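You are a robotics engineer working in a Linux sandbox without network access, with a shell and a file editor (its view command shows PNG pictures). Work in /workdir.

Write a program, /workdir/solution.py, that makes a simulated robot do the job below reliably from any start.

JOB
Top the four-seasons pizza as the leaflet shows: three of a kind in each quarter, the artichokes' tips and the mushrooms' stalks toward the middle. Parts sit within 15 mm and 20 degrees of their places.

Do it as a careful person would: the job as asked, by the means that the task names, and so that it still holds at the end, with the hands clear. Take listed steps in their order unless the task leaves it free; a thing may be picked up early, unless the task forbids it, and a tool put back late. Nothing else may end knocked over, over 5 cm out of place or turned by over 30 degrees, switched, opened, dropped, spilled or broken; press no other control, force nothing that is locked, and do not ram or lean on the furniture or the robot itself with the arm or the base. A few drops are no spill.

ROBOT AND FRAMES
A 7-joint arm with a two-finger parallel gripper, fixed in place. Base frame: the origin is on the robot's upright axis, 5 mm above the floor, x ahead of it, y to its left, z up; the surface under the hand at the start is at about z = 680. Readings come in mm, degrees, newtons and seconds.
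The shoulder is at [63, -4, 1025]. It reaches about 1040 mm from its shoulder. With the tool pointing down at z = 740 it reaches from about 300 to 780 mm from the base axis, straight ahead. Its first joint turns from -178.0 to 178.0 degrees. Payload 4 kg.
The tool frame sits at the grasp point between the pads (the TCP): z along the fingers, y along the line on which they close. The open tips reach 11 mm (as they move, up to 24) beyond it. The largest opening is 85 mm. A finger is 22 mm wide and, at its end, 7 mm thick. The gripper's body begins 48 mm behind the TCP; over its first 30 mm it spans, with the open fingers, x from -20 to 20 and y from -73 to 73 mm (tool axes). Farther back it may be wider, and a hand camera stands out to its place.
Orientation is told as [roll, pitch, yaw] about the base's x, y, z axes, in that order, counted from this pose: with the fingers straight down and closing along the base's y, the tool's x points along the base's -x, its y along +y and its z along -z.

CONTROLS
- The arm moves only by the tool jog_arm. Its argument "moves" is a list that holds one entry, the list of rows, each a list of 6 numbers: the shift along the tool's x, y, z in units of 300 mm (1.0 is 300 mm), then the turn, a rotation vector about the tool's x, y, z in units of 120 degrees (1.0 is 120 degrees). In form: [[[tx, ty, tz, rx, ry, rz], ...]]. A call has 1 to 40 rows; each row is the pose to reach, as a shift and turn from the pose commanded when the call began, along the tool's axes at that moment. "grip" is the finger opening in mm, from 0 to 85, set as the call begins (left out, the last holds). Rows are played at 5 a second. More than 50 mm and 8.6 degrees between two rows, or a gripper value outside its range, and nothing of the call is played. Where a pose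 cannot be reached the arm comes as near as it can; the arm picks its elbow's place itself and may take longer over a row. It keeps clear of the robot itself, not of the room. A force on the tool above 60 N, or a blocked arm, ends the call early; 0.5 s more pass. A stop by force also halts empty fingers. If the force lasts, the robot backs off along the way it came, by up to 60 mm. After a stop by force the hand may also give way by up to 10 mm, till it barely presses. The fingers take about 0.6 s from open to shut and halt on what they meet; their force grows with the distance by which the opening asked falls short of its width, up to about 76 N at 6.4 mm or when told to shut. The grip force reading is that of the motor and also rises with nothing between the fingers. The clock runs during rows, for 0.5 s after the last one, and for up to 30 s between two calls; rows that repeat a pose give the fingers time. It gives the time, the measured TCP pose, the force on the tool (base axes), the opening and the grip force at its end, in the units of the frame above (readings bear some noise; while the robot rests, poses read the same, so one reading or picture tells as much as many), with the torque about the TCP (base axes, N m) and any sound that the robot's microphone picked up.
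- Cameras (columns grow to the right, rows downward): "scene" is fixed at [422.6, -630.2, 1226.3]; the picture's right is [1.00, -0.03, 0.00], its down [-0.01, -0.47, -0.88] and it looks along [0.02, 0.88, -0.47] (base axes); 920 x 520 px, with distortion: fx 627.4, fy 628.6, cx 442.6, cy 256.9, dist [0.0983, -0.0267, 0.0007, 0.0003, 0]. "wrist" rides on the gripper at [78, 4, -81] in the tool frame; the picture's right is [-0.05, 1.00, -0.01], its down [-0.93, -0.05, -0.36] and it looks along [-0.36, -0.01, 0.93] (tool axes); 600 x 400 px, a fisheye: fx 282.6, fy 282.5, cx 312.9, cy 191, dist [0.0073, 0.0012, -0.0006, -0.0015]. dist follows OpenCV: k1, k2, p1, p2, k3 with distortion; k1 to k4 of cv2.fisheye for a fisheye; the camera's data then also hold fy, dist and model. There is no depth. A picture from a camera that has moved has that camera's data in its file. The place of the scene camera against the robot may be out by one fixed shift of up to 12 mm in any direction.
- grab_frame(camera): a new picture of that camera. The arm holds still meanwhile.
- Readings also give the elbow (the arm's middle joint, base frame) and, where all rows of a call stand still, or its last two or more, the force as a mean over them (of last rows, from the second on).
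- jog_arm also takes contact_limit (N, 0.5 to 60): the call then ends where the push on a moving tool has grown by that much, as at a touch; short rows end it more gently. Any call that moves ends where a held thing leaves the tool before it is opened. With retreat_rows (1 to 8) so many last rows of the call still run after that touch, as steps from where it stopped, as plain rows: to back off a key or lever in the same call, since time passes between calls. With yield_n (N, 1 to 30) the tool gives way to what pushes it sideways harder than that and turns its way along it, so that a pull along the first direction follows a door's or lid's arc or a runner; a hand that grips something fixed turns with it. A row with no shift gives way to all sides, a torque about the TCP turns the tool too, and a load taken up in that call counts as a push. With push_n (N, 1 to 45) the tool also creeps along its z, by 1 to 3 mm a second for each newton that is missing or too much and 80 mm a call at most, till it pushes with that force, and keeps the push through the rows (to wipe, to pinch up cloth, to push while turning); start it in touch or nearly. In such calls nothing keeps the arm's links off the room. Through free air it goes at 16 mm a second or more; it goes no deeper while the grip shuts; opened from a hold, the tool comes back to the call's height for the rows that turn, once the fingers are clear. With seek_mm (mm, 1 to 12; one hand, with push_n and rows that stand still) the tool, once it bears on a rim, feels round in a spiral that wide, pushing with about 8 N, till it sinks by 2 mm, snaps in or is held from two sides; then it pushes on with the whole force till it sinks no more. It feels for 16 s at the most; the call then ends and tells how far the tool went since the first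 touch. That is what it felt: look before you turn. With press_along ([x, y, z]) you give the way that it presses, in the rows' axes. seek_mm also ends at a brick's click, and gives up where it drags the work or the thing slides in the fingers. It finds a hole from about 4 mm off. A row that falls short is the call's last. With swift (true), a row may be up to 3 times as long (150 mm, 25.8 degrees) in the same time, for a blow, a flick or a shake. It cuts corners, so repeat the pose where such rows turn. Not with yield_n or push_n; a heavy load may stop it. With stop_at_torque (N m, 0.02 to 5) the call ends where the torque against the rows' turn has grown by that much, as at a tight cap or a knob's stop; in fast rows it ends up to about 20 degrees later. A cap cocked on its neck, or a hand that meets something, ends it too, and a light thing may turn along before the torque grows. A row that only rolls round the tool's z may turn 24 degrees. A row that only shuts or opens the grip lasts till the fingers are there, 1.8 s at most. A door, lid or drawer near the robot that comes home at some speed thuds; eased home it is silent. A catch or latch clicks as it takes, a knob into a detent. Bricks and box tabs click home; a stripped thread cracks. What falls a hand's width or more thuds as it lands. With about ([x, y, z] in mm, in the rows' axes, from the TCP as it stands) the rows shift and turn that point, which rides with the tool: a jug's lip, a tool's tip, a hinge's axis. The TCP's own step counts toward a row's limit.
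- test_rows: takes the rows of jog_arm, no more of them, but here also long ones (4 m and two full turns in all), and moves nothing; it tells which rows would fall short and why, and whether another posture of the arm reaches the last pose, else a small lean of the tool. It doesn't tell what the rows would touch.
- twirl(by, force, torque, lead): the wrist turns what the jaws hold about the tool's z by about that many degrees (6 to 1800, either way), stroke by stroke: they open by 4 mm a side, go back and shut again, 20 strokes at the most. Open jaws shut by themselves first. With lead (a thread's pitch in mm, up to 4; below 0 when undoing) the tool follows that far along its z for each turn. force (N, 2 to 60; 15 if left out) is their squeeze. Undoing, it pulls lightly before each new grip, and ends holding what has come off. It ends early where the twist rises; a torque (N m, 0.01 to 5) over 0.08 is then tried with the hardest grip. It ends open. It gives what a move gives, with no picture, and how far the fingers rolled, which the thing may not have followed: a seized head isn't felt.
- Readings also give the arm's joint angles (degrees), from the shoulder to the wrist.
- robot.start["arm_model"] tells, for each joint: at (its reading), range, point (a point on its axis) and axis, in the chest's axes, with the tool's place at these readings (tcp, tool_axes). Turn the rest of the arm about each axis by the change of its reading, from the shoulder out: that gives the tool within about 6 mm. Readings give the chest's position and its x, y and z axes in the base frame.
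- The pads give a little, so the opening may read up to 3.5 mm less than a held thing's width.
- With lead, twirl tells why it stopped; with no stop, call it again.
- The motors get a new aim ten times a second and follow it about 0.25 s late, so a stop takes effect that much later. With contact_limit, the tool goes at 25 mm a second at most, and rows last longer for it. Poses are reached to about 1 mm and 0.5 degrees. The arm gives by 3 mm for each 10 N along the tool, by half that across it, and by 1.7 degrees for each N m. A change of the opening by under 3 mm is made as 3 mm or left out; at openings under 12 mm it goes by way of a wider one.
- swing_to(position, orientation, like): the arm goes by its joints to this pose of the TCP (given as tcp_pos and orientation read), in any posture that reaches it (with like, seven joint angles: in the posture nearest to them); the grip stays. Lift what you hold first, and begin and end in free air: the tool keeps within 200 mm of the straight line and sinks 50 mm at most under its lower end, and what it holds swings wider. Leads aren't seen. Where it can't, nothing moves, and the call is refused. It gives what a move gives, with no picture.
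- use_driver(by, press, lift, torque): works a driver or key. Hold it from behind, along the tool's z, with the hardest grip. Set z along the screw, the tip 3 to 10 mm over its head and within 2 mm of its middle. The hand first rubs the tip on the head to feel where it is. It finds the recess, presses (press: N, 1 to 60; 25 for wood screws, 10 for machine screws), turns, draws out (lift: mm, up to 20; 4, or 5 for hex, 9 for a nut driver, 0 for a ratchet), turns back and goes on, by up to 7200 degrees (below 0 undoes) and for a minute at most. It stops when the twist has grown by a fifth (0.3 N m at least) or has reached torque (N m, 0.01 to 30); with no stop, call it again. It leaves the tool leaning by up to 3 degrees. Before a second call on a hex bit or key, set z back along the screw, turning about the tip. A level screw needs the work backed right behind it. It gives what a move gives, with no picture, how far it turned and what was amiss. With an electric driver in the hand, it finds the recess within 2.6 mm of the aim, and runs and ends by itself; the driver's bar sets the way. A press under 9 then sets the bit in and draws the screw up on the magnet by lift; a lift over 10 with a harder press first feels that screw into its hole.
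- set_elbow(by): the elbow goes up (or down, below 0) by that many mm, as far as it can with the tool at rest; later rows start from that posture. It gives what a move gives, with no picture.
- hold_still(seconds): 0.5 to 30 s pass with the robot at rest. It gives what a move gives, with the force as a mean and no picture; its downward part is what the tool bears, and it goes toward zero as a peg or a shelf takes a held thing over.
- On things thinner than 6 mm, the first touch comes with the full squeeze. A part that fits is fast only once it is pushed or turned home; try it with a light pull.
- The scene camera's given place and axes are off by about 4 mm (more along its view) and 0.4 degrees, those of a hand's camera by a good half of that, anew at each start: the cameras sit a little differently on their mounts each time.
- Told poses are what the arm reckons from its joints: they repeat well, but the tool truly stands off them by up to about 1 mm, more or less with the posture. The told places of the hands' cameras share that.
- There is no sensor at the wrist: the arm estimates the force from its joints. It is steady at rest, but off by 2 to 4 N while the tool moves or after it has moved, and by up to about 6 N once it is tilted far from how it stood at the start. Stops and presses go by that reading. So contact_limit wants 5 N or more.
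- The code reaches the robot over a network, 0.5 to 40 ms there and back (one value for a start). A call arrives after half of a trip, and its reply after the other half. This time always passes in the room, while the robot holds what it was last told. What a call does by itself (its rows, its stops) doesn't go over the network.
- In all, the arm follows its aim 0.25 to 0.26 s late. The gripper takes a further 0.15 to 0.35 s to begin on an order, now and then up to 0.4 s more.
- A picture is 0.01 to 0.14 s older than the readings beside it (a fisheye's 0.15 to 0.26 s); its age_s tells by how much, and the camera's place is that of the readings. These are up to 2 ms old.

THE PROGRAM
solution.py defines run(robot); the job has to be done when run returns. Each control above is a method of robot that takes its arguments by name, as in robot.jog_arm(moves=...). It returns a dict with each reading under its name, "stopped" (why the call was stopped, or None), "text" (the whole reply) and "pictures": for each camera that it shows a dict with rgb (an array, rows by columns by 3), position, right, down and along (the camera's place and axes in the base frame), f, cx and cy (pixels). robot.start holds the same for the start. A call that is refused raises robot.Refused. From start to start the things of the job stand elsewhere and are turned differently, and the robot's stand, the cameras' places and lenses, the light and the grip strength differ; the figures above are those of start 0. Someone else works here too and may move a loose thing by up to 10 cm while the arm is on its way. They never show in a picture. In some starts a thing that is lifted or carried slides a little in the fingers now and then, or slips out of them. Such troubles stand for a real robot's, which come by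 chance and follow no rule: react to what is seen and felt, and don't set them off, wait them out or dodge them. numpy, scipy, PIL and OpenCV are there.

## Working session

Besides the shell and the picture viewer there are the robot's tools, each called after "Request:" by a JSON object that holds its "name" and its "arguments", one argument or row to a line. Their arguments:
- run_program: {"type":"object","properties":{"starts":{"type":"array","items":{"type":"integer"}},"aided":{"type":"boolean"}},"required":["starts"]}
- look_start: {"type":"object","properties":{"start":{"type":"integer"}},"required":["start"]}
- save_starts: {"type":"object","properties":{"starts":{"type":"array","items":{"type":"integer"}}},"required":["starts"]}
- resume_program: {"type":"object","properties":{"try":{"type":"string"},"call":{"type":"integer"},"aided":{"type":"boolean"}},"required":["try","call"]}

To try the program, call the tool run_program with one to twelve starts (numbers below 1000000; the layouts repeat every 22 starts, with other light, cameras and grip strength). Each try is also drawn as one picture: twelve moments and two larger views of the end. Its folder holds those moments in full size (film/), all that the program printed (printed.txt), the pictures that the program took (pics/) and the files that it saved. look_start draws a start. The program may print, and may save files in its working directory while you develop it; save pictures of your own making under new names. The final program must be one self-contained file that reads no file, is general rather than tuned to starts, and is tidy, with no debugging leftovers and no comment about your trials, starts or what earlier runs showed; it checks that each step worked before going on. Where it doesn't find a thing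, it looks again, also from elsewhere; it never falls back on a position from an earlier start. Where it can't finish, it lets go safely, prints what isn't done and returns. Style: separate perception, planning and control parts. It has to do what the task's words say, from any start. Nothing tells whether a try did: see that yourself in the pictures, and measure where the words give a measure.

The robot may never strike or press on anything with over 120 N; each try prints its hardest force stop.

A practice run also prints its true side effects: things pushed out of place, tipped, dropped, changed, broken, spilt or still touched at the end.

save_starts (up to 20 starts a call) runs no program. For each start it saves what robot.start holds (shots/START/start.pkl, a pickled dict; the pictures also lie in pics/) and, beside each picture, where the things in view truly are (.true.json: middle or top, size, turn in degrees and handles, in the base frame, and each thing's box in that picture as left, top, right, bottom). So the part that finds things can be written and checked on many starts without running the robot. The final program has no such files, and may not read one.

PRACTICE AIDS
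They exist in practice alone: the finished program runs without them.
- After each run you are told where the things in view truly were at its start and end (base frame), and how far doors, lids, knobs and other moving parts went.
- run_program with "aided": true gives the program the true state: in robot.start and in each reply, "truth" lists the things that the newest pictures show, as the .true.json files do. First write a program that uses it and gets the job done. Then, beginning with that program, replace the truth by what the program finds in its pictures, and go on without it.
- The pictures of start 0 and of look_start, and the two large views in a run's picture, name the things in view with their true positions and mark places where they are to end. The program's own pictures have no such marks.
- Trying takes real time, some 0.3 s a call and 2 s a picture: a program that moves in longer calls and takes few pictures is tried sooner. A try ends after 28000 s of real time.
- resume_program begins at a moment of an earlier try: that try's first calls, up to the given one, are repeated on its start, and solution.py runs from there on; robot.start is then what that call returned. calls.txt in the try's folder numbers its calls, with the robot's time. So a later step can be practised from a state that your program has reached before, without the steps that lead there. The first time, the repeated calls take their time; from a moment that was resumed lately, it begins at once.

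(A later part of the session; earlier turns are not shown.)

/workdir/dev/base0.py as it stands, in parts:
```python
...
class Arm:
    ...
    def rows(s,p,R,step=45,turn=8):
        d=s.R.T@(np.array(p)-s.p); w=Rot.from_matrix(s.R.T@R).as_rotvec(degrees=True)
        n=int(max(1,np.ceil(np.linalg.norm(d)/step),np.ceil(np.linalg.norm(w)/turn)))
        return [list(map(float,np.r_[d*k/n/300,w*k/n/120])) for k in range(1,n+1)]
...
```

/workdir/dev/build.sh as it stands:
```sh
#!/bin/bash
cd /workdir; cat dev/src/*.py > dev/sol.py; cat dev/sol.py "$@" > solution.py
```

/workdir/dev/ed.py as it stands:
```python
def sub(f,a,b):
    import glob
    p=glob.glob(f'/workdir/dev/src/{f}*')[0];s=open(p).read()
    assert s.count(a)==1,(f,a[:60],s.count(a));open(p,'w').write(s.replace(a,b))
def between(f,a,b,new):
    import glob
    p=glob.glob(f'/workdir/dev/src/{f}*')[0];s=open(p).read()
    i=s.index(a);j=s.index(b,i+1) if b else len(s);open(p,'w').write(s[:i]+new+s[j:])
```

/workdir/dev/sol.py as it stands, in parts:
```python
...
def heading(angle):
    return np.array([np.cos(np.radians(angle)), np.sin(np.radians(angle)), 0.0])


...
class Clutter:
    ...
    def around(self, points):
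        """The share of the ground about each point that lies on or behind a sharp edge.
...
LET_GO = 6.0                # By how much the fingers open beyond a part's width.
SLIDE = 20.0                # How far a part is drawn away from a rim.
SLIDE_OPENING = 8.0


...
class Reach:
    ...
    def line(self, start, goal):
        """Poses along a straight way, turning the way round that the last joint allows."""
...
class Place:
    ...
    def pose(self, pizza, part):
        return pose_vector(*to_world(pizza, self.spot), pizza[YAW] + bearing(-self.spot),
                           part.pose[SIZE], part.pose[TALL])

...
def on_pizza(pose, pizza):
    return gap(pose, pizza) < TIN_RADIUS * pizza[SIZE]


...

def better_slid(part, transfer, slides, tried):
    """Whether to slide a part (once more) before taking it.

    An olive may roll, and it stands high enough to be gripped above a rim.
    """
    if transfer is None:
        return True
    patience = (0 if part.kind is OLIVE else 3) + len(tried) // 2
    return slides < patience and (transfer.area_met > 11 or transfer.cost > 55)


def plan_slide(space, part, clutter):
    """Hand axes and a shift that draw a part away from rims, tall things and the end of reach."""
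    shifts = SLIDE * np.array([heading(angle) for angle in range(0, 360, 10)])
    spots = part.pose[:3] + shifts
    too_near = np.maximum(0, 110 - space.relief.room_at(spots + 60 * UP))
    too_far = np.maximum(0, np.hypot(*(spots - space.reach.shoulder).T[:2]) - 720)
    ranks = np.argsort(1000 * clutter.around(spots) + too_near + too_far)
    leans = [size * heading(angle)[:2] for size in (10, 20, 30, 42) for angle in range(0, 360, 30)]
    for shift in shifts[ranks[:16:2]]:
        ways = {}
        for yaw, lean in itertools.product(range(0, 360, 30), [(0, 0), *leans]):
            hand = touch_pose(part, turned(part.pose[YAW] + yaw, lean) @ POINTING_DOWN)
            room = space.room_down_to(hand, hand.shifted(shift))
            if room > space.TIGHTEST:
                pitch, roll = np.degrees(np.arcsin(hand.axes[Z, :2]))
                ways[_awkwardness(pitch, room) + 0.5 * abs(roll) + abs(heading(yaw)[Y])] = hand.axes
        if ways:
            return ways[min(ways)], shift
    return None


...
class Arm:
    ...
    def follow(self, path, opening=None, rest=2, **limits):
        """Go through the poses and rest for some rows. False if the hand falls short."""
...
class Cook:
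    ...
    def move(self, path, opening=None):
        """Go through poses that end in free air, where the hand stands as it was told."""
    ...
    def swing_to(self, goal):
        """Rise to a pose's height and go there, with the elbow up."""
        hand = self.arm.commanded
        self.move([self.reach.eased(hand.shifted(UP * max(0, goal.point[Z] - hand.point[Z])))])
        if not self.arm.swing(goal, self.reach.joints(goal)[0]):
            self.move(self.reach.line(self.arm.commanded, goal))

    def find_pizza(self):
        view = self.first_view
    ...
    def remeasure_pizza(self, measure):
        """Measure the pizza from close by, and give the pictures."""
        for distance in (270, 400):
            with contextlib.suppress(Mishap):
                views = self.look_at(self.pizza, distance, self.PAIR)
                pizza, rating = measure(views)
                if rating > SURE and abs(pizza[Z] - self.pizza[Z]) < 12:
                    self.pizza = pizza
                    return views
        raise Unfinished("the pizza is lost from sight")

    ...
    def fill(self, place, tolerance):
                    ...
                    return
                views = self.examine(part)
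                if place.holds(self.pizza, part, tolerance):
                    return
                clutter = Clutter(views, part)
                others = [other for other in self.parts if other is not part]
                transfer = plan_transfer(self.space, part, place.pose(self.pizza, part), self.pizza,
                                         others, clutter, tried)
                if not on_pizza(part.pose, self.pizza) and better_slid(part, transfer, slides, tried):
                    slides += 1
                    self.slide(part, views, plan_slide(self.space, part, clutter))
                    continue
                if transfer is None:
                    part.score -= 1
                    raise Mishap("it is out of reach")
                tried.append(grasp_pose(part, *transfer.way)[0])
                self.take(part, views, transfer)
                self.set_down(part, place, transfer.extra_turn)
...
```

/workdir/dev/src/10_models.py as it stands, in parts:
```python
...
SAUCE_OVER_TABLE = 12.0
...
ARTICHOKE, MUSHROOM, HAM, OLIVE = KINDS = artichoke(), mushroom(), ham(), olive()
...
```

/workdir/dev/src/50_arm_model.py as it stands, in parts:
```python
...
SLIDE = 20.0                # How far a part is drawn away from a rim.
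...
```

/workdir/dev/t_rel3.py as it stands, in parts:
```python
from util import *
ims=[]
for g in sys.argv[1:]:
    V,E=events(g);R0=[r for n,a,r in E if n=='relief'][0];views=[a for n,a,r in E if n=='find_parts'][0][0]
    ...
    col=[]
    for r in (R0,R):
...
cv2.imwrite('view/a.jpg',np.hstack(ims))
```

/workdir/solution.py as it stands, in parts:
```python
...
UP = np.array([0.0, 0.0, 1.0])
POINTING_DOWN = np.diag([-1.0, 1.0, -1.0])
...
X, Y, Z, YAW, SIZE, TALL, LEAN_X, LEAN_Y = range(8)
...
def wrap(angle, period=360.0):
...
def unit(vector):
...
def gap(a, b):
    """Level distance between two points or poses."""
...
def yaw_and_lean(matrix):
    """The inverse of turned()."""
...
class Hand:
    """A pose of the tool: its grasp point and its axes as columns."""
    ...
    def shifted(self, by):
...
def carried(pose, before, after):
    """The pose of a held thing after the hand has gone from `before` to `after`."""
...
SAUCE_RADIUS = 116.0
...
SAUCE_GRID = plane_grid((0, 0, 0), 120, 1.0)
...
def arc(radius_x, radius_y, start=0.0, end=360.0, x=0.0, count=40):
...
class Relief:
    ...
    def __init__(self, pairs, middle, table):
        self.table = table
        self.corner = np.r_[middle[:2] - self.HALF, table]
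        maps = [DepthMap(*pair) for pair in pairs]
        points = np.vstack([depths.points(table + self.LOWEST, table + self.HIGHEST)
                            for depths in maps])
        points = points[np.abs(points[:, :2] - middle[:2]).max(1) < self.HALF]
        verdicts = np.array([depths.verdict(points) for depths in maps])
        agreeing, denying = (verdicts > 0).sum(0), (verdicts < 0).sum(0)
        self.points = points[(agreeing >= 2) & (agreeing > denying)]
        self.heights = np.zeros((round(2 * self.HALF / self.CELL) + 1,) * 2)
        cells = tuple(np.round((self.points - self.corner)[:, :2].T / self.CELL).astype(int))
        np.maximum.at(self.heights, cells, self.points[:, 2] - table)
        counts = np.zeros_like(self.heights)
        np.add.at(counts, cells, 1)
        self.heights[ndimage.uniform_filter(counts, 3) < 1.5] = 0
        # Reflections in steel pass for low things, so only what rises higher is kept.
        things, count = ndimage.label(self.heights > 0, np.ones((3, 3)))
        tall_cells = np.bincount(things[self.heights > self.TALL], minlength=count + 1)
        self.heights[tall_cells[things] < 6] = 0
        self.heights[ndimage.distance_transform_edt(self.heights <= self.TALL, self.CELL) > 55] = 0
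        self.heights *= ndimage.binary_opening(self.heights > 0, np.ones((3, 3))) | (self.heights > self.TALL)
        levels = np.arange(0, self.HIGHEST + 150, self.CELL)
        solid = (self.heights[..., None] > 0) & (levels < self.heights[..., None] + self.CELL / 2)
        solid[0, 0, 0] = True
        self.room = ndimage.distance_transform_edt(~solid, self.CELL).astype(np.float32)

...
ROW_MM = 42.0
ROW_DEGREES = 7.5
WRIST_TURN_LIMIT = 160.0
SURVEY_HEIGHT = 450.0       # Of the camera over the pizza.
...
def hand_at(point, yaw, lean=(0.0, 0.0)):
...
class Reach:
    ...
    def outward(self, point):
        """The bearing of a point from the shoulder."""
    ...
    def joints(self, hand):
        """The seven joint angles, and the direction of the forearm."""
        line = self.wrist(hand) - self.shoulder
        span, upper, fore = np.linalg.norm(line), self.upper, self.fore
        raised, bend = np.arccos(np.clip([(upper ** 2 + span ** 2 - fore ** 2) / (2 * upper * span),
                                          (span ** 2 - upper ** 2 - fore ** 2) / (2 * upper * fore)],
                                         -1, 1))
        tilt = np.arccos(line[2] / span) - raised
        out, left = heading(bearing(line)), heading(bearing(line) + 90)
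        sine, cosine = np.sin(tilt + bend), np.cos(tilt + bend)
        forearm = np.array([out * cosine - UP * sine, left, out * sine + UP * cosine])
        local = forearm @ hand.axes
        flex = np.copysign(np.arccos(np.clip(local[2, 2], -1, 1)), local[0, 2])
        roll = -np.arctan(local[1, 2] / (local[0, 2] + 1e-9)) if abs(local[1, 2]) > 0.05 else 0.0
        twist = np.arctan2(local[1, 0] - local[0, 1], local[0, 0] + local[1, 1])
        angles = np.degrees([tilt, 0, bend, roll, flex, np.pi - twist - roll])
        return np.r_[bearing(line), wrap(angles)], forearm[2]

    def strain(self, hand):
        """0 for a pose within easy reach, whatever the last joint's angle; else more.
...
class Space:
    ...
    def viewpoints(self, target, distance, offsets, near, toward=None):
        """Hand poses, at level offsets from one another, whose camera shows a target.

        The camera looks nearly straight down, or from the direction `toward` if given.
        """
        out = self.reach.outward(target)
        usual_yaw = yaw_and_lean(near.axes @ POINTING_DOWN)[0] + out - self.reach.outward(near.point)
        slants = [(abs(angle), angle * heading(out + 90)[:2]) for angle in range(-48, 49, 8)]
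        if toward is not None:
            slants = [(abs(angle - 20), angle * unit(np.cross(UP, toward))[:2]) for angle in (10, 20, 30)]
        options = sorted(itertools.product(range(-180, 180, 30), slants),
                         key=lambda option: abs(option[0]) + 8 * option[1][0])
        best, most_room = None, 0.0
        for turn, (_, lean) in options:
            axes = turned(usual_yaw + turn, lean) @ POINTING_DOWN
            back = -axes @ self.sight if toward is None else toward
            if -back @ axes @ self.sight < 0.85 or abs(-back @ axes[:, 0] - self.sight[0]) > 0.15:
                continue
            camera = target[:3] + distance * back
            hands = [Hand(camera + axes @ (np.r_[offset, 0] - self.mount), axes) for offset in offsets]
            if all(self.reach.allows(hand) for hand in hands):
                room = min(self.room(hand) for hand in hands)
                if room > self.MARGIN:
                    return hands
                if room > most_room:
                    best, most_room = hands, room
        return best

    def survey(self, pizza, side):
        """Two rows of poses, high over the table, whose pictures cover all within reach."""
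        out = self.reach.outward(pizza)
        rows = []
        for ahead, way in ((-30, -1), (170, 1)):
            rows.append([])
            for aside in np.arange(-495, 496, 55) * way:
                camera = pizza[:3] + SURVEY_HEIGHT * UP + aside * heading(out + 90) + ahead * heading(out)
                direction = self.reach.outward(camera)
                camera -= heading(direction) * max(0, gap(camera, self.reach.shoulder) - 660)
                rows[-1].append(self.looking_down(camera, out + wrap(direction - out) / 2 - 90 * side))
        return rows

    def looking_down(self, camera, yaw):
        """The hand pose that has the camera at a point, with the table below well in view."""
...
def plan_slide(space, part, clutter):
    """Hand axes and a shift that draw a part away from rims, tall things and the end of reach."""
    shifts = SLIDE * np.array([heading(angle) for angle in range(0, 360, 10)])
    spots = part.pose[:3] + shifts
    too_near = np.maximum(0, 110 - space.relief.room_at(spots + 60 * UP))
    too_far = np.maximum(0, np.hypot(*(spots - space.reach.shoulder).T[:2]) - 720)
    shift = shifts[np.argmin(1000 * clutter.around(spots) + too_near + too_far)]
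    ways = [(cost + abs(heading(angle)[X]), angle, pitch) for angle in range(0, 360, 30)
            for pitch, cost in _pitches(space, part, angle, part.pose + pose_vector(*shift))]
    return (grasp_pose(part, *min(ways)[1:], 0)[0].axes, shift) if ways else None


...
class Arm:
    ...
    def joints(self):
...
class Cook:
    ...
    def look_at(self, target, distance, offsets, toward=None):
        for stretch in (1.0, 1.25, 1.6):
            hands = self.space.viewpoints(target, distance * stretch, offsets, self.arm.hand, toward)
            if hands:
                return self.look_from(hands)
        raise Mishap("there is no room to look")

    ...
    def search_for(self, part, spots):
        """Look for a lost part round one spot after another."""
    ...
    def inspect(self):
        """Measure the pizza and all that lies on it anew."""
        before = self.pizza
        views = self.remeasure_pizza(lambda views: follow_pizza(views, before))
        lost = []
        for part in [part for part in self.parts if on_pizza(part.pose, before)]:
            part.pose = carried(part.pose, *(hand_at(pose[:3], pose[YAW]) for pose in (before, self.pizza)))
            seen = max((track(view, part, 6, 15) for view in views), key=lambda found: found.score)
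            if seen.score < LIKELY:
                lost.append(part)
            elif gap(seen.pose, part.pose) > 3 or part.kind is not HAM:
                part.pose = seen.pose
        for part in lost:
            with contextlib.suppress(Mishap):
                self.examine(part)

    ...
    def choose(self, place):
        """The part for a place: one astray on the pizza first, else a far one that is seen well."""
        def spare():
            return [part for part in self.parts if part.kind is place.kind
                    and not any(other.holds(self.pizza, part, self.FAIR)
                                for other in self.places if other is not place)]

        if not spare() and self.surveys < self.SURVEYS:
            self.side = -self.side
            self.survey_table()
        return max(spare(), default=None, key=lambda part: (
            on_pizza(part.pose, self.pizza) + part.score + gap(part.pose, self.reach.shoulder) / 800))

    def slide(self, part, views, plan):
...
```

```bash
cd /workdir && for d in runs/01[158]* runs/02[012]*; do echo -n "$(basename $d | sed 's/_start/\//') "; grep -hE "mount_error|measure_pizza" $d/log.txt | sed -E 's/.*s \[([^]]*)\](; ([0-9.]{4}))?.*/\1, \3/' | awk -F', ' 'NF==4{printf "m(%s %s %s) ",$1,$2,$3} NF>4{printf "z%.1f s%s r%s ", $3,$5,$9; if(z)printf "dz %.1f",z-$3; z=$3}'; echo; done
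```

```text
011/1 m(-0.0 -2.32 0.16) z802.3 s0.92 r0.82 z801.7 s0.92 r0.83 dz 0.6
011/11 m(-0.77 -0.18 1.52) z824.8 s0.98 r0.82 z828.1 s0.97 r0.84 dz -3.3
011/13 m(-1.71 -2.16 4.17) z738.1 s0.96 r0.82 z739.6 s0.96 r0.83 dz -1.5
011/16 m(0.7 -1.05 -3.95) z803.3 s1.06 r0.83 
011/20 m(-2.76 -0.85 4.13) z679.1 s0.89 r0.81 z680.1 s0.89 r0.82 dz -1.0
011/5 m(-0.21 -0.69 -1.58) z737.2 s0.93 r0.80 z737.7 s0.93 r0.81 dz -0.6
011/7 m(1.55 -2.21 -2.18) z848.5 s1.01 r0.84 z850.8 s1.0 r0.84 dz -2.3
011/8 m(-0.53 0.5 0.26) z698.4 s0.91 r0.76 
015/11 m(-0.72 -0.17 1.55) z827.1 s0.97 r0.82 z827.8 s0.97 r0.84 dz -0.7
015/17 m(1.33 -1.81 3.19) z707.5 s0.87 r0.80 z709.4 s0.87 r0.79 dz -2.0
015/20 m(-2.78 -0.84 4.16) z679.3 s0.89 r0.81 z681.2 s0.89 r0.82 dz -1.9
015/6 m(-0.56 -0.74 1.23) z718.0 s0.95 r0.81 z715.9 s0.96 r0.81 dz 2.1
015/7 m(1.61 -2.18 -2.16) z849.0 s1.0 r0.84 z850.2 s1.0 r0.84 dz -1.2
015/8 m(-0.64 0.48 0.29) z697.6 s0.92 r0.76 z698.1 s0.92 r0.78 dz -0.5
018/13 m(-1.54 -1.98 4.32) z736.2 s0.97 r0.82 z739.4 s0.96 r0.83 dz -3.2
018/17 m(1.3 -1.76 3.18) z707.7 s0.87 r0.80 z709.9 s0.87 r0.79 dz -2.2
018/20 m(-2.7 -0.94 4.16) z679.9 s0.89 r0.82 z681.0 s0.89 r0.83 dz -1.1
018/6 m(-0.57 -0.75 1.32) z715.4 s0.96 r0.81 z714.8 s0.97 r0.81 dz 0.6
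018/7 m(1.52 -2.24 -2.18) z840.4 s1.02 r0.84 z851.1 s1.0 r0.84 dz -10.7
018/8 m(-0.65 0.49 0.39) z699.0 s0.91 r0.76 z697.7 s0.92 r0.78 dz 1.3
020/12 m(-2.22 -1.38 5.91) z753.4 s0.86 r0.81 z754.2 s0.86 r0.81 dz -0.8
020/16 m(0.71 -0.95 -3.91) z804.4 s1.06 r0.83 z807.2 s1.05 r0.84 dz -2.8
020/17 m(1.3 -1.78 3.14) z707.9 s0.87 r0.80 z709.8 s0.87 r0.79 dz -1.9
020/3 m(0.27 -1.67 1.44) z662.2 s0.92 r0.83 z667.4 s0.91 r0.84 dz -5.1
020/6 m(-0.48 -0.8 1.27) z719.6 s0.95 r0.81 z717.3 s0.96 r0.81 dz 2.4
020/7 m(1.6 -2.22 -2.12) z840.5 s1.02 r0.84 z849.9 s1.0 r0.84 dz -9.4
021/0 m(1.18 2.03 -1.37) z693.8 s0.86 r0.80 z691.5 s0.87 r0.82 dz 2.3
021/1 m(-0.31 -2.26 0.25) z799.5 s0.92 r0.82 z802.2 s0.92 r0.81 dz -2.7
021/2 m(-1.12 -2.91 -4.8) z744.9 s1.01 r0.78 z747.1 s1.01 r0.80 dz -2.3
021/4 m(-1.43 -0.88 0.83) z725.7 s0.94 r0.83 z725.2 s0.94 r0.84 dz 0.5
021/5 m(-0.28 -0.8 -1.34) z737.7 s0.93 r0.80 z737.4 s0.93 r0.81 dz 0.3
021/9 m(1.52 -2.45 -2.26) z856.0 s1.07 r0.82 z850.5 s1.09 r0.84 dz 5.4
022/10 m(-2.23 0.12 -1.45) z764.4 s1.0 r0.82 z772.1 s0.99 r0.82 dz -7.8
022/14 m(1.6 0.2 -3.01) z711.2 s0.95 r0.80 z708.3 s0.95 r0.81 dz 2.9
022/15 m(0.34 -2.22 -1.05) z838.5 s0.95 r0.81 z838.2 s0.95 r0.83 dz 0.3
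022/18 m(0.6 0.17 -1.97) z731.0 s0.96 r0.80 z729.6 s0.96 r0.83 dz 1.4
022/19 m(1.15 1.73 -3.88) z792.6 s1.03 r0.81 z797.2 s1.02 r0.84 dz -4.6
022/21 m(-0.13 1.0 -0.23) z675.8 s0.94 r0.80 z675.9 s0.94 r0.81 dz -0.1
```

```bash
cd /workdir && python3 - <<'EOF'
import sys;sys.path.insert(0,'/workdir/dev')
from ed import *
sub('80','abs(pizza[Z] - self.pizza[Z]) < 12:\n                    self.pizza = pizza\n','abs(pizza[Z] - self.pizza[Z]) < 30:\n                    self.pizza, self.space.relief.table = pizza, pizza[Z] - SAUCE_OVER_TABLE\n')
sub('80','''            self.move(self.reach.line(self.arm.commanded, goal))
''','''            self.move(self.reach.line(self.arm.commanded, goal))
        self.arm.follow([])
''')
between('60','def better_slid(','def plan_slide(','''def better_slid(part, transfer, clutter, slides, tries):
    """Whether to slide a part (once more) before the next try to take it.

    An olive may roll, and it stands high enough to be gripped above a rim.
    """
    if transfer is None:
        return True
    gain = clutter.around(part.pose[None, :3])[0] - clutter.around(part.pose[:3] + SLIDES).min()
    hemmed_in = transfer.area_met > 11 and (gain > 0.09 or tries >= 2)
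    patience = (0 if part.kind is OLIVE else 3) + tries // 2
    return slides < patience and (hemmed_in or transfer.cost > 55)


''')
sub('60','''    shifts = SLIDE * np.array([heading(angle) for angle in range(0, 360, 10)])
    spots = part.pose[:3] + shifts
''','''    spots = part.pose[:3] + SLIDES
''')
sub('60','for shift in shifts[ranks','for shift in SLIDES[ranks')
sub('50','''SLIDE = 20.0                # How far a part is drawn away from a rim.
SLIDE_OPENING = 8.0
''','''SLIDE_OPENING = 8.0         # Of fingers that draw a part away from a rim, by one of these shifts:
SLIDES = 20.0 * np.array([heading(angle) for angle in range(0, 360, 10)])
''')
sub('80','''                if not on_pizza(part.pose, self.pizza) and better_slid(part, transfer, slides, tried):
''','''                if (not on_pizza(part.pose, self.pizza)
                        and better_slid(part, transfer, clutter, slides, len(tried))):
''')
EOF
grep -n "SLIDE\b" dev/src/*.py; grep -n "\.table" dev/src/*.py | cut -c1-150; awk 'length>100{print FILENAME":"FNR": "$0}' dev/src/*.py | sed 's/dev.src.//'
```

```text
dev/src/35_relief.py:48:        self.table = table
dev/src/45_leaflet.py:19:    spots = spots[np.abs(spots[:, 2] - relief.table - 65) < 40]
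dev/src/55_space.py:26:        over_dishes = (middles[:, 2] - radii)[self.body] - self.relief.table - 25
dev/src/55_space.py:106:        level = self.relief.table + self.TRAVEL_HEIGHT + rise if self.relief else -np.inf
dev/src/80_cook.py:109:                self.lower(Hand(np.r_[hand.point[:2], self.space.relief.table + 28], hand.axes))
dev/src/80_cook.py:181:                    self.pizza, self.space.relief.table = pizza, pizza[Z] - SAUCE_OVER_TABLE
dev/src/80_cook.py:247:        if seen.score < part.kind.sure + 0.07 or not -8 < seen.pose[Z] - self.space.relief.table < 40:
10_models.py:196:     margin = np.vstack([arc(106, 106, angle + 9, angle + 81, count=12) for angle in range(0, 360, 90)])
30_pizza.py:71:     bare = ((red > 0.8 * ndimage.percentile_filter(red, 75, 21)) & (red > 0.6 * np.percentile(red, 70))
35_relief.py:68:         self.heights *= ndimage.binary_opening(self.heights > 0, np.ones((3, 3))) | (self.heights > self.TALL)
40_parts.py:167:         rays = self.middle + np.array([np.outer(radii, heading(angle)) for angle in range(0, 360, 3)])
50_arm_model.py:51:                                           (span ** 2 - upper ** 2 - fore ** 2) / (2 * upper * fore)],
50_arm_model.py:75:         return self.strain(hand) <= slack and abs(self.joints(hand)[0][6]) < WRIST_TURN_LIMIT + slack
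50_arm_model.py:96:         length = max(np.linalg.norm(shift) / ROW_MM, np.hypot(turn, np.hypot(*leaning)) / ROW_DEGREES)
55_space.py:14:                 (-24, 0, -115, 38), (25, 0, -115, 42), *((0, 0, -z, 50) for z in range(160, 320, 50))]
55_space.py:40:         usual_yaw = yaw_and_lean(near.axes @ POINTING_DOWN)[0] + out - self.reach.outward(near.point)
55_space.py:43:             slants = [(abs(angle - 20), angle * unit(np.cross(UP, toward))[:2]) for angle in (10, 20, 30)]
55_space.py:53:             hands = [Hand(camera + axes @ (np.r_[offset, 0] - self.mount), axes) for offset in offsets]
55_space.py:69:                 camera = pizza[:3] + SURVEY_HEIGHT * UP + aside * heading(out + 90) + ahead * heading(out)
55_space.py:72:                 rows[-1].append(self.looking_down(camera, out + wrap(direction - out) / 2 - 90 * side))
80_cook.py:72:             arrived = self.arm.follow([goal.shifted(rise * UP) for rise in rises], contact_limit=limit)
80_cook.py:137:             hands = self.space.viewpoints(target, distance * stretch, offsets, self.arm.hand, toward)
80_cook.py:210:             return sum(old.kind is part.kind and gap(old.pose, part.pose) < 12 for old in self.doubts)
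80_cook.py:237:             close = self.look_at(drawing, distance, [(0, 0), (10, 10)], unit(front + steepness * UP))
80_cook.py:247:         if seen.score < part.kind.sure + 0.07 or not -8 < seen.pose[Z] - self.space.relief.table < 40:
80_cook.py:268:             part.pose = carried(part.pose, *(hand_at(pose[:3], pose[YAW]) for pose in (before, self.pizza)))
80_cook.py:323:             on_pizza(part.pose, self.pizza) + part.score + gap(part.pose, self.reach.shoulder) / 800))
80_cook.py:390:             self.search_for(part, np.linspace(part.pose[:3], before.point, count)[::-1 if there else 1])
```

```bash
cd /workdir && python3 - <<'EOF'
import sys;sys.path.insert(0,'/workdir/dev')
from ed import *
sub('60','1000 * clutter.around','400 * clutter.around')
sub('10','''    margin = np.vstack([arc(106, 106, angle + 9, angle + 81, count=12) for angle in range(0, 360, 90)])
''','''    margin = np.vstack([arc(106, 106, angle + 9, angle + 81, count=12)
                        for angle in range(0, 360, 90)])
''')
sub('30','''    bare = ((red > 0.8 * ndimage.percentile_filter(red, 75, 21)) & (red > 0.6 * np.percentile(red, 70))
            & (np.linalg.norm(SAUCE_GRID, axis=-1) < SAUCE_RADIUS - 4) & (seen > 0.99))
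''','''    least = np.maximum(0.8 * ndimage.percentile_filter(red, 75, 21), 0.6 * np.percentile(red, 70))
    bare = (red > least) & (np.linalg.norm(SAUCE_GRID, axis=-1) < SAUCE_RADIUS - 4) & (seen > 0.99)
''')
between('35','        things, count = ndimage.label(','        levels = np.arange','''        raised, tall = self.heights > 0, self.heights > self.TALL
        things, count = ndimage.label(raised, np.ones((3, 3)))
        raised &= np.bincount(things[tall], minlength=count + 1)[things] >= 6
        tall &= raised
        raised &= ndimage.distance_transform_edt(~tall, self.CELL) <= 55
        self.heights *= ndimage.binary_opening(raised, np.ones((3, 3))) | tall
''')
sub('40','''        rays = self.middle + np.array([np.outer(radii, heading(angle)) for angle in range(0, 360, 3)])
''','''        rays = self.middle + [np.outer(radii, heading(angle)) for angle in range(0, 360, 3)]
''')
between('50','        raised, bend = np.arccos','        tilt = np.arccos','''        cosines = [(upper ** 2 + span ** 2 - fore ** 2) / (2 * upper * span),
                   (span ** 2 - upper ** 2 - fore ** 2) / (2 * upper * fore)]
        raised, bend = np.arccos(np.clip(cosines, -1, 1))
''')
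sub('50','''        return self.strain(hand) <= slack and abs(self.joints(hand)[0][6]) < WRIST_TURN_LIMIT + slack
''','''        return (self.strain(hand) <= slack
                and abs(self.joints(hand)[0][6]) < WRIST_TURN_LIMIT + slack)
''')
sub('50','''        length = max(np.linalg.norm(shift) / ROW_MM, np.hypot(turn, np.hypot(*leaning)) / ROW_DEGREES)
''','''        length = max(np.linalg.norm(shift) / ROW_MM, np.linalg.norm([turn, *leaning]) / ROW_DEGREES)
''')
sub('55','''(-24, 0, -115, 38), (25, 0, -115, 42), *((0, 0, -z, 50) for z in range(160, 320, 50))]''','''(-24, 0, -115, 38), (25, 0, -115, 42),
                *((0, 0, -z, 50) for z in range(160, 320, 50))]''')
sub('55','''        usual_yaw = yaw_and_lean(near.axes @ POINTING_DOWN)[0] + out - self.reach.outward(near.point)
''','''        usual_yaw, _ = yaw_and_lean(near.axes @ POINTING_DOWN)
        usual_yaw += out - self.reach.outward(near.point)
''')
sub('55','''            slants = [(abs(angle - 20), angle * unit(np.cross(UP, toward))[:2]) for angle in (10, 20, 30)]
''','''            axis = unit(np.cross(UP, toward))[:2]
            slants = [(abs(angle - 20), angle * axis) for angle in (10, 20, 30)]
''')
sub('55','''            camera = target[:3] + distance * back
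            hands = [Hand(camera + axes @ (np.r_[offset, 0] - self.mount), axes) for offset in offsets]
''','''            point = target[:3] + distance * back - axes @ self.mount
            hands = [Hand(point + axes[:, :2] @ offset, axes) for offset in offsets]
''')
between('55','            rows.append([])','        return rows','''            rows.append([])
            middle = pizza[:3] + SURVEY_HEIGHT * UP + ahead * heading(out)
            for aside in np.arange(-495, 496, 55) * way:
                camera = middle + aside * heading(out + 90)
                direction = self.reach.outward(camera)
                camera -= heading(direction) * max(0, gap(camera, self.reach.shoulder) - 660)
                yaw = out + wrap(direction - out) / 2 - 90 * side
                rows[-1].append(self.looking_down(camera, yaw))
''')
sub('80','''            arrived = self.arm.follow([goal.shifted(rise * UP) for rise in rises], contact_limit=limit)
''','''            path = [goal.shifted(rise * UP) for rise in rises]
            arrived = self.arm.follow(path, contact_limit=limit)
''')
sub('80','''        for stretch in (1.0, 1.25, 1.6):
            hands = self.space.viewpoints(target, distance * stretch, offsets, self.arm.hand, toward)
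''','''        for away in (distance, 1.25 * distance, 1.6 * distance):
            hands = self.space.viewpoints(target, away, offsets, self.arm.hand, toward)
''')
sub('80','''            return sum(old.kind is part.kind and gap(old.pose, part.pose) < 12 for old in self.doubts)
''','''            return sum(old.kind is part.kind and gap(old.pose, part.pose) < 12
                       for old in self.doubts)
''')
sub('80','''            close = self.look_at(drawing, distance, [(0, 0), (10, 10)], unit(front + steepness * UP))
''','''            toward = unit(front + steepness * UP)
            close = self.look_at(drawing, distance, [(0, 0), (10, 10)], toward)
''')
sub('80','''        if seen.score < part.kind.sure + 0.07 or not -8 < seen.pose[Z] - self.space.relief.table < 40:
''','''        level = seen.pose[Z] - self.space.relief.table
        if seen.score < part.kind.sure + 0.07 or not -10 < level < 40:
''')
sub('80','''        lost = []
        for part in [part for part in self.parts if on_pizza(part.pose, before)]:
            part.pose = carried(part.pose, *(hand_at(pose[:3], pose[YAW]) for pose in (before, self.pizza)))
''','''        frames, lost = [hand_at(pose[:3], pose[YAW]) for pose in (before, self.pizza)], []
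        for part in [part for part in self.parts if on_pizza(part.pose, before)]:
            part.pose = carried(part.pose, *frames)
''')
sub('80','''        if not spare() and self.surveys''','''        def merit(part):
            distance = gap(part.pose, self.reach.shoulder)
            return on_pizza(part.pose, self.pizza) + part.score + distance / 800

        if not spare() and self.surveys''')
sub('80','''        return max(spare(), default=None, key=lambda part: (
            on_pizza(part.pose, self.pizza) + part.score + gap(part.pose, self.reach.shoulder) / 800))
''','''        return max(spare(), key=merit, default=None)
''')
sub('80','''            self.search_for(part, np.linspace(part.pose[:3], before.point, count)[::-1 if there else 1])
''','''            way_back = np.linspace(part.pose[:3], before.point, count)
            self.search_for(part, way_back[::-1] if there else way_back)
''')
EOF
awk 'length>100{print FILENAME":"FNR": "$0}' dev/src/*.py; bash dev/build.sh; python3 - <<'EOF'
import ast,collections,re
src=open('/workdir/solution.py').read();t=ast.parse(src)
uses=collections.Counter(re.findall(r'[A-Za-z_]\w*',src))
names=set()
for n in ast.walk(t):
    if isinstance(n,(ast.FunctionDef,ast.ClassDef)):names.add(n.name)
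    if isinstance(n,ast.Name) and isinstance(n.ctx,ast.Store):names.add(n.id)
    if isinstance(n,ast.Attribute) and isinstance(n.ctx,ast.Store):names.add(n.attr)
print('once:',[n for n in names if uses[n]<2])
for f in ast.walk(t):
    if isinstance(f,ast.FunctionDef):
        st={n.id for n in ast.walk(f) if isinstance(n,ast.Name) and isinstance(n.ctx,ast.Store)}|{a.arg for a in f.args.args};ld={n.id for n in ast.walk(f) if isinstance(n,ast.Name) and isinstance(n.ctx,ast.Load)}
        if st-ld-{'_','self'}:print(f.name,st-ld-{'_','self'})
import builtins
alln=names|{a.arg for f in ast.walk(t) if isinstance(f,ast.arguments) for a in f.args+[x for x in(f.vararg,f.kwarg) if x]}|set(dir(builtins))
print('undefined:',{n.id for n in ast.walk(t) if isinstance(n,ast.Name)}-alln)
EOF
python3 dev/t_rel3.py 021_start1 021_start5; bash dev/build.sh dev/hook_log.py
```

```text
once: ['X', 'LEAN_Y']
undefined: {'contextlib', 'cdist', 'cached_property', 'ndimage', 'trouble', 'np', 'mishap', 'itertools', 'dataclass', 'Rotation', 'cv2'}
```

View /workdir/view/a.jpg

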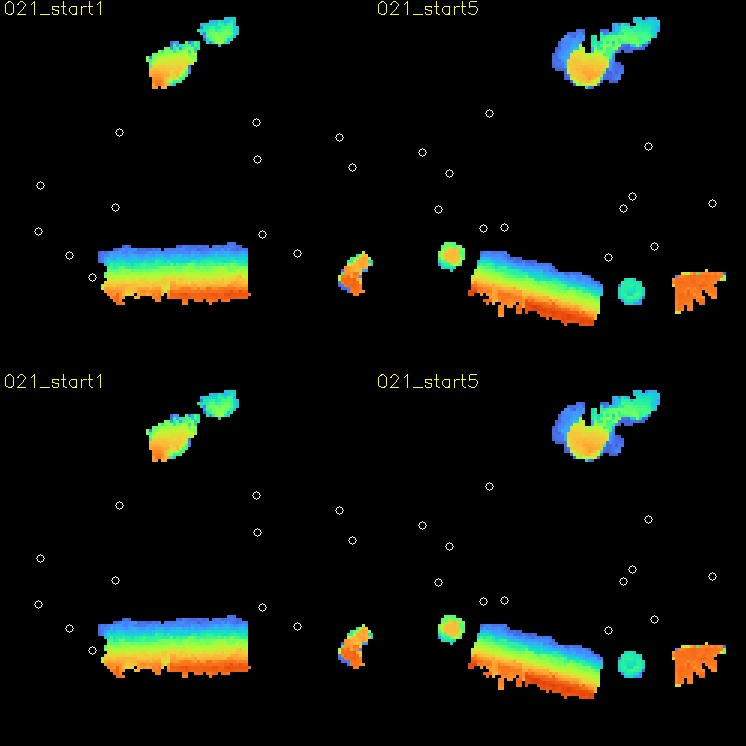

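Request:
{"name": "run_program", "arguments": {
  "starts": [23,24,29,39,33,28],
  "aided": true
}}

```text
start 23: the program ran to its end; ended at 620 s after 424 calls; force stops 0; side effects: none; picture: runs/023_start23/film.png
truly, at the start (base frame, mm): artichoke quarter middle [370.0, 297.0, 800.0], turned 123.0 degrees; artichoke quarter middle [622.0, 314.0, 796.0], turned 27.0 degrees; artichoke quarter middle [613.0, -431.0, 796.0], turned -64.0 degrees; mushroom slice middle [686.0, 430.0, 795.0], turned -69.0 degrees; mushroom slice middle [296.0, 570.0, 795.0], turned 174.0 degrees; mushroom slice middle [530.0, -177.0, 800.0], turned -140.0 degrees; ham rose middle [693.0, -330.0, 797.0], turned 58.0 degrees; ham rose middle [248.0, 294.0, 797.0], turned 176.0 degrees; ham rose middle [765.0, -253.0, 797.0], turned 67.0 degrees; olive middle [459.0, -428.0, 799.0], turned 20.0 degrees; olive middle [396.0, 612.0, 799.0], turned 65.0 degrees; olive middle [283.0, -163.0, 799.0], turned 41.0 degrees; pizza base middle [461.0, 59.0, 802.0], turned -33.0 degrees; pizza tin middle [461.0, 59.0, 797.0], turned -33.0 degrees; pizza leaflet middle [768.0, 30.0, 925.0], turned -89.0 degrees; mushroom dish middle [471.0, -206.0, 797.0], turned -81.0 degrees
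truly, at the end (base frame, mm): artichoke quarter middle [537.0, 44.0, 807.0], turned 170.0 degrees; artichoke quarter middle [524.0, 104.0, 807.0], turned -143.0 degrees; artichoke quarter middle [499.0, 68.0, 807.0], turned -169.0 degrees; mushroom slice middle [450.0, 100.0, 807.0], turned -79.0 degrees; mushroom slice middle [414.0, 123.0, 807.0], turned -55.0 degrees; mushroom slice middle [475.0, 136.0, 807.0], turned -100.0 degrees; ham rose middle [395.0, 12.0, 809.0], turned 28.0 degrees; ham rose middle [383.0, 72.0, 809.0], turned -15.0 degrees; ham rose middle [420.0, 51.0, 809.0], turned 8.0 degrees; olive middle [507.0, -6.0, 810.0], turned 127.0 degrees; olive middle [470.0, 18.0, 810.0], turned 100.0 degrees; olive middle [446.0, -19.0, 810.0], turned 79.0 degrees; pizza base middle [461.0, 59.0, 802.0], turned -33.0 degrees; pizza tin middle [461.0, 59.0, 797.0], turned -33.0 degrees; pizza leaflet middle [768.0, 30.0, 925.0], turned -89.0 degrees; mushroom dish middle [471.0, -206.0, 797.0], turned -81.0 degrees
All twelve toppings are in their places.

start 24: the program ran to its end; ended at 620 s after 425 calls; force stops 0; side effects: none; picture: runs/023_start24/film.png
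truly, at the start (base frame, mm): artichoke quarter middle [598.0, 529.0, 740.0], turned -10.0 degrees; artichoke quarter middle [338.0, 314.0, 740.0], turned 124.0 degrees; artichoke quarter middle [569.0, -197.0, 740.0], turned 119.0 degrees; mushroom slice middle [363.0, 424.0, 740.0], turned 179.0 degrees; mushroom slice middle [554.0, -308.0, 740.0], turned 0.0 degrees; mushroom slice middle [378.0, -372.0, 740.0], turned -166.0 degrees; ham rose middle [650.0, -331.0, 742.0], turned 176.0 degrees; ham rose middle [323.0, -277.0, 745.0], turned 28.0 degrees; ham rose middle [485.0, -294.0, 745.0], turned 140.0 degrees; olive middle [624.0, 427.0, 747.0], turned 129.0 degrees; olive middle [688.0, 303.0, 743.0], turned -44.0 degrees; olive middle [259.0, -111.0, 743.0], turned 151.0 degrees; mushroom dish middle [423.0, -162.0, 740.0], turned -97.0 degrees; ham dish middle [390.0, -289.0, 740.0], turned -101.0 degrees; pizza leaflet middle [770.0, -80.0, 859.0], turned -111.0 degrees; pizza base middle [458.0, 65.0, 747.0], turned -107.0 degrees
truly, at the end (base frame, mm): artichoke quarter middle [480.0, 25.0, 751.0], turned 117.0 degrees; artichoke quarter middle [468.0, -16.0, 751.0], turned 90.0 degrees; artichoke quarter middle [526.0, 11.0, 751.0], turned 141.0 degrees; mushroom slice middle [513.0, 133.0, 751.0], turned -127.0 degrees; mushroom slice middle [499.0, 86.0, 751.0], turned -152.0 degrees; mushroom slice middle [546.0, 73.0, 751.0], turned -175.0 degrees; ham rose middle [437.0, 105.0, 753.0], turned -66.0 degrees; ham rose middle [450.0, 151.0, 753.0], turned -88.0 degrees; ham rose middle [389.0, 118.0, 753.0], turned -40.0 degrees; olive middle [418.0, 43.0, 755.0], turned 25.0 degrees; olive middle [405.0, -4.0, 755.0], turned -125.0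 degrees; olive middle [372.0, 55.0, 755.0], turned -176.0 degrees; pizza base middle [458.0, 65.0, 747.0], turned -107.0 degrees; pizza tin middle [458.0, 65.0, 741.0], turned -107.0 degrees; mushroom dish middle [423.0, -162.0, 740.0], turned -97.0 degrees; pizza leaflet middle [770.0, -80.0, 859.0], turned -111.0 degrees
All twelve toppings are in their places.

start 29: the program ran to its end; ended at 513 s after 367 calls; force stops 0; side effects: none; picture: runs/023_start29/film.png
truly, at the start (base frame, mm): artichoke quarter middle [62.0, 457.0, 843.0], turned 159.0 degrees; artichoke quarter middle [229.0, 538.0, 847.0], turned 68.0 degrees; artichoke quarter middle [274.0, 780.0, 843.0], turned -46.0 degrees; mushroom slice middle [481.0, 100.0, 847.0], turned 64.0 degrees; mushroom slice middle [558.0, 51.0, 847.0], turned 124.0 degrees; mushroom slice middle [599.0, 256.0, 847.0], turned -117.0 degrees; ham rose middle [539.0, 171.0, 849.0], turned -146.0 degrees; ham rose middle [-38.0, 550.0, 845.0], turned -18.0 degrees; ham rose middle [646.0, 80.0, 849.0], turned 172.0 degrees; olive middle [169.0, 742.0, 850.0], turned -128.0 degrees; olive middle [744.0, 88.0, 846.0], turned -71.0 degrees; olive middle [675.0, 344.0, 846.0], turned -109.0 degrees; artichoke dish middle [213.0, 559.0, 844.0], turned -42.0 degrees; olive dish middle [106.0, 653.0, 844.0], turned 139.0 degrees; drink can middle [-13.0, 724.0, 898.0], turned -6.0 degrees; pizza base middle [375.0, 384.0, 850.0], turned -58.0 degrees
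truly, at the end (base frame, mm): artichoke quarter middle [441.0, 338.0, 855.0], turned 140.0 degrees; artichoke quarter middle [459.0, 399.0, 855.0], turned -168.0 degrees; artichoke quarter middle [419.0, 374.0, 855.0], turned 169.0 degrees; mushroom slice middle [425.0, 454.0, 855.0], turned -125.0 degrees; mushroom slice middle [358.0, 468.0, 855.0], turned -80.0 degrees; mushroom slice middle [385.0, 428.0, 855.0], turned -104.0 degrees; ham rose middle [539.0, 171.0, 849.0], turned -146.0 degrees; ham rose middle [-38.0, 550.0, 845.0], turned -18.0 degrees; ham rose middle [647.0, 80.0, 849.0], turned 172.0 degrees; olive middle [169.0, 742.0, 850.0], turned -128.0 degrees; olive middle [744.0, 88.0, 846.0], turned -71.0 degrees; olive middle [675.0, 344.0, 846.0], turned -109.0 degrees; ham dish middle [639.0, 109.0, 844.0], turned 135.0 degrees; mushroom dish middle [527.0, 194.0, 844.0], turned -42.0 degrees; pizza base middle [375.0, 384.0, 850.0], turned -58.0 degrees; pizza tin middle [375.0, 384.0, 844.0], turned -58.0 degrees
Stopped: the pizza is lost from sight.
Not done: these places are empty or off: ham rose, ham rose, ham rose, olive, olive, olive.

start 39: the program ran to its end; ended at 603 s after 415 calls; force stops 0; side effects: none; picture: runs/023_start39/film.png
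truly, at the start (base frame, mm): artichoke quarter middle [225.0, 307.0, 704.0], turned -26.0 degrees; artichoke quarter middle [335.0, 440.0, 707.0], turned 36.0 degrees; artichoke quarter middle [413.0, 526.0, 707.0], turned 39.0 degrees; mushroom slice middle [679.0, 79.0, 707.0], turned 0.0 degrees; mushroom slice middle [413.0, 706.0, 704.0], turned 21.0 degrees; mushroom slice middle [495.0, -85.0, 704.0], turned -31.0 degrees; ham rose middle [452.0, -25.0, 706.0], turned -149.0 degrees; ham rose middle [623.0, -65.0, 709.0], turned -179.0 degrees; ham rose middle [196.0, 617.0, 706.0], turned -41.0 degrees; olive middle [262.0, 581.0, 711.0], turned 49.0 degrees; olive middle [661.0, -155.0, 707.0], turned -46.0 degrees; olive middle [272.0, 526.0, 711.0], turned 126.0 degrees; pizza base middle [473.0, 243.0, 710.0], turned 0.0 degrees; mushroom dish middle [594.0, 63.0, 704.0], turned -73.0 degrees; pizza tin middle [473.0, 243.0, 705.0], turned 0.0 degrees; ham dish middle [675.0, -43.0, 704.0], turned 119.0 degrees
truly, at the end (base frame, mm): artichoke quarter middle [540.0, 271.0, 715.0], turned -156.0 degrees; artichoke quarter middle [498.0, 312.0, 715.0], turned -112.0 degrees; artichoke quarter middle [499.0, 270.0, 715.0], turned -135.0 degrees; mushroom slice middle [404.0, 271.0, 715.0], turned -21.0 degrees; mushroom slice middle [445.0, 269.0, 715.0], turned -44.0 degrees; mushroom slice middle [444.0, 312.0, 715.0], turned -69.0 degrees; ham rose middle [405.0, 215.0, 717.0], turned 21.0 degrees; ham rose middle [445.0, 173.0, 717.0], turned 64.0 degrees; ham rose middle [445.0, 215.0, 717.0], turned 43.0 degrees; olive middle [502.0, 174.0, 718.0], turned -72.0 degrees; olive middle [502.0, 215.0, 718.0], turned -35.0 degrees; olive middle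 [543.0, 216.0, 718.0], turned 163.0 degrees; pizza base middle [473.0, 243.0, 710.0], turned 0.0 degrees; pizza tin middle [473.0, 243.0, 705.0], turned 0.0 degrees; mushroom dish middle [594.0, 63.0, 704.0], turned -73.0 degrees; artichoke dish middle [364.0, 459.0, 704.0], turned -58.0 degrees
All twelve toppings are in their places.

start 33: the program ran to its end; ended at 679 s after 469 calls; force stops 0; side effects: none; picture: runs/023_start33/film.png
truly, at the start (base frame, mm): artichoke quarter middle [649.0, 388.0, 825.0], turned -157.0 degrees; artichoke quarter middle [677.0, 623.0, 821.0], turned 53.0 degrees; artichoke quarter middle [364.0, 365.0, 821.0], turned 132.0 degrees; mushroom slice middle [645.0, -346.0, 821.0], turned 90.0 degrees; mushroom slice middle [455.0, 714.0, 821.0], turned 110.0 degrees; mushroom slice middle [664.0, -136.0, 825.0], turned -2.0 degrees; ham rose middle [348.0, 461.0, 823.0], turned -167.0 degrees; ham rose middle [422.0, -129.0, 823.0], turned 151.0 degrees; ham rose middle [766.0, -155.0, 823.0], turned 179.0 degrees; olive middle [674.0, -221.0, 829.0], turned -158.0 degrees; olive middle [299.0, 579.0, 825.0], turned 159.0 degrees; olive middle [444.0, -258.0, 825.0], turned 58.0 degrees; pizza base middle [552.0, 156.0, 829.0], turned -91.0 degrees; pizza tin middle [552.0, 156.0, 823.0], turned -91.0 degrees
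truly, at the end (base frame, mm): artichoke quarter middle [625.0, 125.0, 834.0], turned 154.0 degrees; artichoke quarter middle [583.0, 128.0, 834.0], turned 135.0 degrees; artichoke quarter middle [581.0, 89.0, 834.0], turned 96.0 degrees; mushroom slice middle [583.0, 233.0, 834.0], turned -112.0 degrees; mushroom slice middle [583.0, 187.0, 834.0], turned -136.0 degrees; mushroom slice middle [629.0, 186.0, 834.0], turned -159.0 degrees; ham rose middle [473.0, 188.0, 836.0], turned -25.0 degrees; ham rose middle [521.0, 235.0, 836.0], turned -71.0 degrees; ham rose middle [520.0, 187.0, 836.0], turned -50.0 degrees; olive middle [519.0, 124.0, 837.0], turned -136.0 degrees; olive middle [518.0, 79.0, 837.0], turned 66.0 degrees; olive middle [473.0, 125.0, 837.0], turned -159.0 degrees; pizza base middle [552.0, 156.0, 829.0], turned -91.0 degrees; pizza tin middle [552.0, 156.0, 823.0], turned -91.0 degrees; mushroom dish middle [596.0, -125.0, 822.0], turned -82.0 degrees; pizza leaflet middle [885.0, 91.0, 946.0], turned -82.0 degrees
All twelve toppings are in their places.

start 28: the program ran to its end; ended at 723 s after 532 calls; force stops 0; side effects: none; picture: runs/023_start28/film.png
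truly, at the start (base frame, mm): artichoke quarter middle [177.0, 624.0, 714.0], turned -6.0 degrees; artichoke quarter middle [49.0, 508.0, 710.0], turned -70.0 degrees; artichoke quarter middle [228.0, 810.0, 710.0], turned -175.0 degrees; mushroom slice middle [646.0, 315.0, 714.0], turned -178.0 degrees; mushroom slice middle [506.0, 260.0, 714.0], turned -144.0 degrees; mushroom slice middle [763.0, 309.0, 710.0], turned 10.0 degrees; ham rose middle [563.0, 391.0, 715.0], turned -95.0 degrees; ham rose middle [-71.0, 652.0, 711.0], turned 83.0 degrees; ham rose middle [699.0, 379.0, 715.0], turned -27.0 degrees; olive middle [588.0, 160.0, 713.0], turned -126.0 degrees; olive middle [55.0, 671.0, 717.0], turned -120.0 degrees; olive middle [20.0, 664.0, 717.0], turned -79.0 degrees; mushroom dish middle [520.0, 353.0, 711.0], turned -23.0 degrees
truly, at the end (base frame, mm): artichoke quarter middle [380.0, 571.0, 721.0], turned -116.0 degrees; artichoke quarter middle [425.0, 524.0, 721.0], turned -163.0 degrees; artichoke quarter middle [383.0, 526.0, 721.0], turned -136.0 degrees; mushroom slice middle [272.0, 526.0, 720.0], turned -22.0 degrees; mushroom slice middle [320.0, 573.0, 720.0], turned -70.0 degrees; mushroom slice middle [319.0, 526.0, 720.0], turned -46.0 degrees; ham rose middle [273.0, 465.0, 722.0], turned 20.0 degrees; ham rose middle [319.0, 419.0, 722.0], turned 67.0 degrees; ham rose middle [323.0, 465.0, 722.0], turned 42.0 degrees; olive middle [381.0, 416.0, 724.0], turned -72.0 degrees; olive middle [428.0, 464.0, 724.0], turned -16.0 degrees; olive middle [381.0, 463.0, 724.0], turned -41.0 degrees; pizza base middle [349.0, 495.0, 716.0], turned -1.0 degrees; pizza tin middle [349.0, 495.0, 711.0], turned -1.0 degrees; artichoke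 dish middle [155.0, 612.0, 711.0], turned -42.0 degrees; pizza leaflet middle [498.0, 745.0, 832.0], turned -33.0 degrees
All twelve toppings are in their places.
```

```bash
cd /workdir && for d in runs/023*; do python3 dev/takes.py $(basename $d) | head -16 | cut -c1-220; grep -h RESULT $d/log.txt | cut -c1-400; done
```

```text
== 023_start23
t287 mush 530,-176 s0.78 z1.3 [90 0 5 44 0 26] HEM .79 S-3.2 g0.0 0.5/2.0 0.8/2.3 1.7/3.0
t620 oliv 283,-163 s0.91 z1.6 P:All twelve toppings are in their places.
RESULT 3/1 2/2 2/1 2/1 2/0 1/1 1/4 2/7 2/4 1/2 1/2 1/0 quarter -0
== 023_start24
t402 ham 486,-293 s0.73 z0.3 [340 0 0 40 0 14] HEM .78 S-3.2 g0.0 0.9/0.6 0.6/1.4 1.1/2.3
t620 oliv 259,-111 s0.86 z1.9 P:All twelve toppings are in their places.
RESULT 1/1 1/0 6/5 1/0 1/2 2/0 0/4 2/1 1/3 1/3 2/4 3/1 quarter -0
== 023_start28
t335 mush 505,260 s0.82 z0.6 [90 0 -5 51 0 9] .82 !touch L6.2 .82 f9:0.50 .39 f1:0.08 P:out of the fingers
t425 mush 505,262 s0.82 z-0.5 [90 0 -5 51 0 28] HEM .82 S-3.2 g0.1 0.5/1.6 0.8/2.3 1.2/3.0
t723 oliv 588,160 s0.89 z1.1 P:All twelve toppings are in their places.
RESULT 3/0 1/3 1/4 0/0 1/1 1/1 5/2 2/0 1/1 2/5 3/7 3/3 quarter -1
== 023_start29
t174 arti 229,538 s0.77 z1.3 [285 -10 -5 38 0 27] HEM .76 S-7.2 g0.1 0.1/-1.0 -0.4/-0.5 -0.6/-0.7 P:come to rest on it
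t216 arti 236,526 s0.26 z-2.5 P:ichoke: it wasn't where it had been seen
t326 mush 558,51 s0.79 z1.9 [128 0 -5 43 0 22] HEM .81 S-4.0 g0.3 0.3/0.4 0.7/1.6 1.0/3.0
t394 mush 481,100 s0.78 z0.3 [232 0 0 43 0 29] HEM .76 S-4.0 g0.1 0.7/2.2 1.3/2.8 1.6/4.3
t428 mush 480,117 s0.78 z2.4 [90 0 5 48 0 14] HEM .78 .78 f1:1.62 .71 .82
t460 ham 645,80 s0.70 z-1.6 [280 0 0 49 0 0] .71 L3.2 .71 f3:0.70 .66 .66 .66 .66 P:ace wasn't reached
t502 STOP row 7: the force on the tool changed by as much as was ask
t508 ham 645,80 s0.70 z-1.6 P:ham rose: there is no free way
t513 ham 645,80 s0.70 z-1.6 P:olive: there is no free way
t513 ham 645,80 s0.70 z-1.6 P:Stopped: the pizza is lost from sight.
t513 ham 645,80 s0.70 z-1.6 P:ham rose, ham rose, olive, olive, olive.
RESULT 0/2 1/2 6/4 0/1 2/0 1/1 305/133 318/156 352/110 310/6 288/29 352/17 quarter -1
== 023_start33
t128 arti 675,623 s0.79 z4.1 [270 34 0 36 0 19] HEM .77 .70 f1:0.92 .66 .80
t159 arti 650,390 s0.77 z2.7 [90 10 0 32 0 33] HEM .76 S-2.4 g0.1 0.3/0.0 1.0/1.2 1.6/2.8
t417 ham 767,-155 s0.80 z2.3 [300 -10 0 48 0 3] .08 P:etween the fingers
t441 ham 766,-168 s0.09 z-12.3 P:m rose: it wasn't where it had been seen
t679 oliv 444,-259 s0.92 z1.8 P:All twelve toppings are in their places.
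RESULT 4/1 4/3 11/15 1/0 1/1 1/0 2/4 2/2 2/2 2/0 2/1 2/0 quarter -0
== 023_start39
t124 arti 414,525 s0.76 z-0.3 [180 0 -5 44 0 47] HEM .72 S-2.4 g0.1 0.4/1.7 1.1/3.1 1.8/4.7
t520 oliv 262,580 s0.73 z0.7 [180 0 -5 33 0 37] HEM .52 P:etween the fingers
t568 oliv 263,580 s0.71 z-1.1 [0 0 5 33 180 34] HEM .66 .59 f1:0.53 .85 .85
t603 oliv 502,174 s0.85 z0.2 P:All twelve toppings are in their places.
RESULT 2/0 3/0 2/2 2/1 0/1 1/1 1/2 1/4 1/1 1/10 1/5 1/4 quarter -0
```

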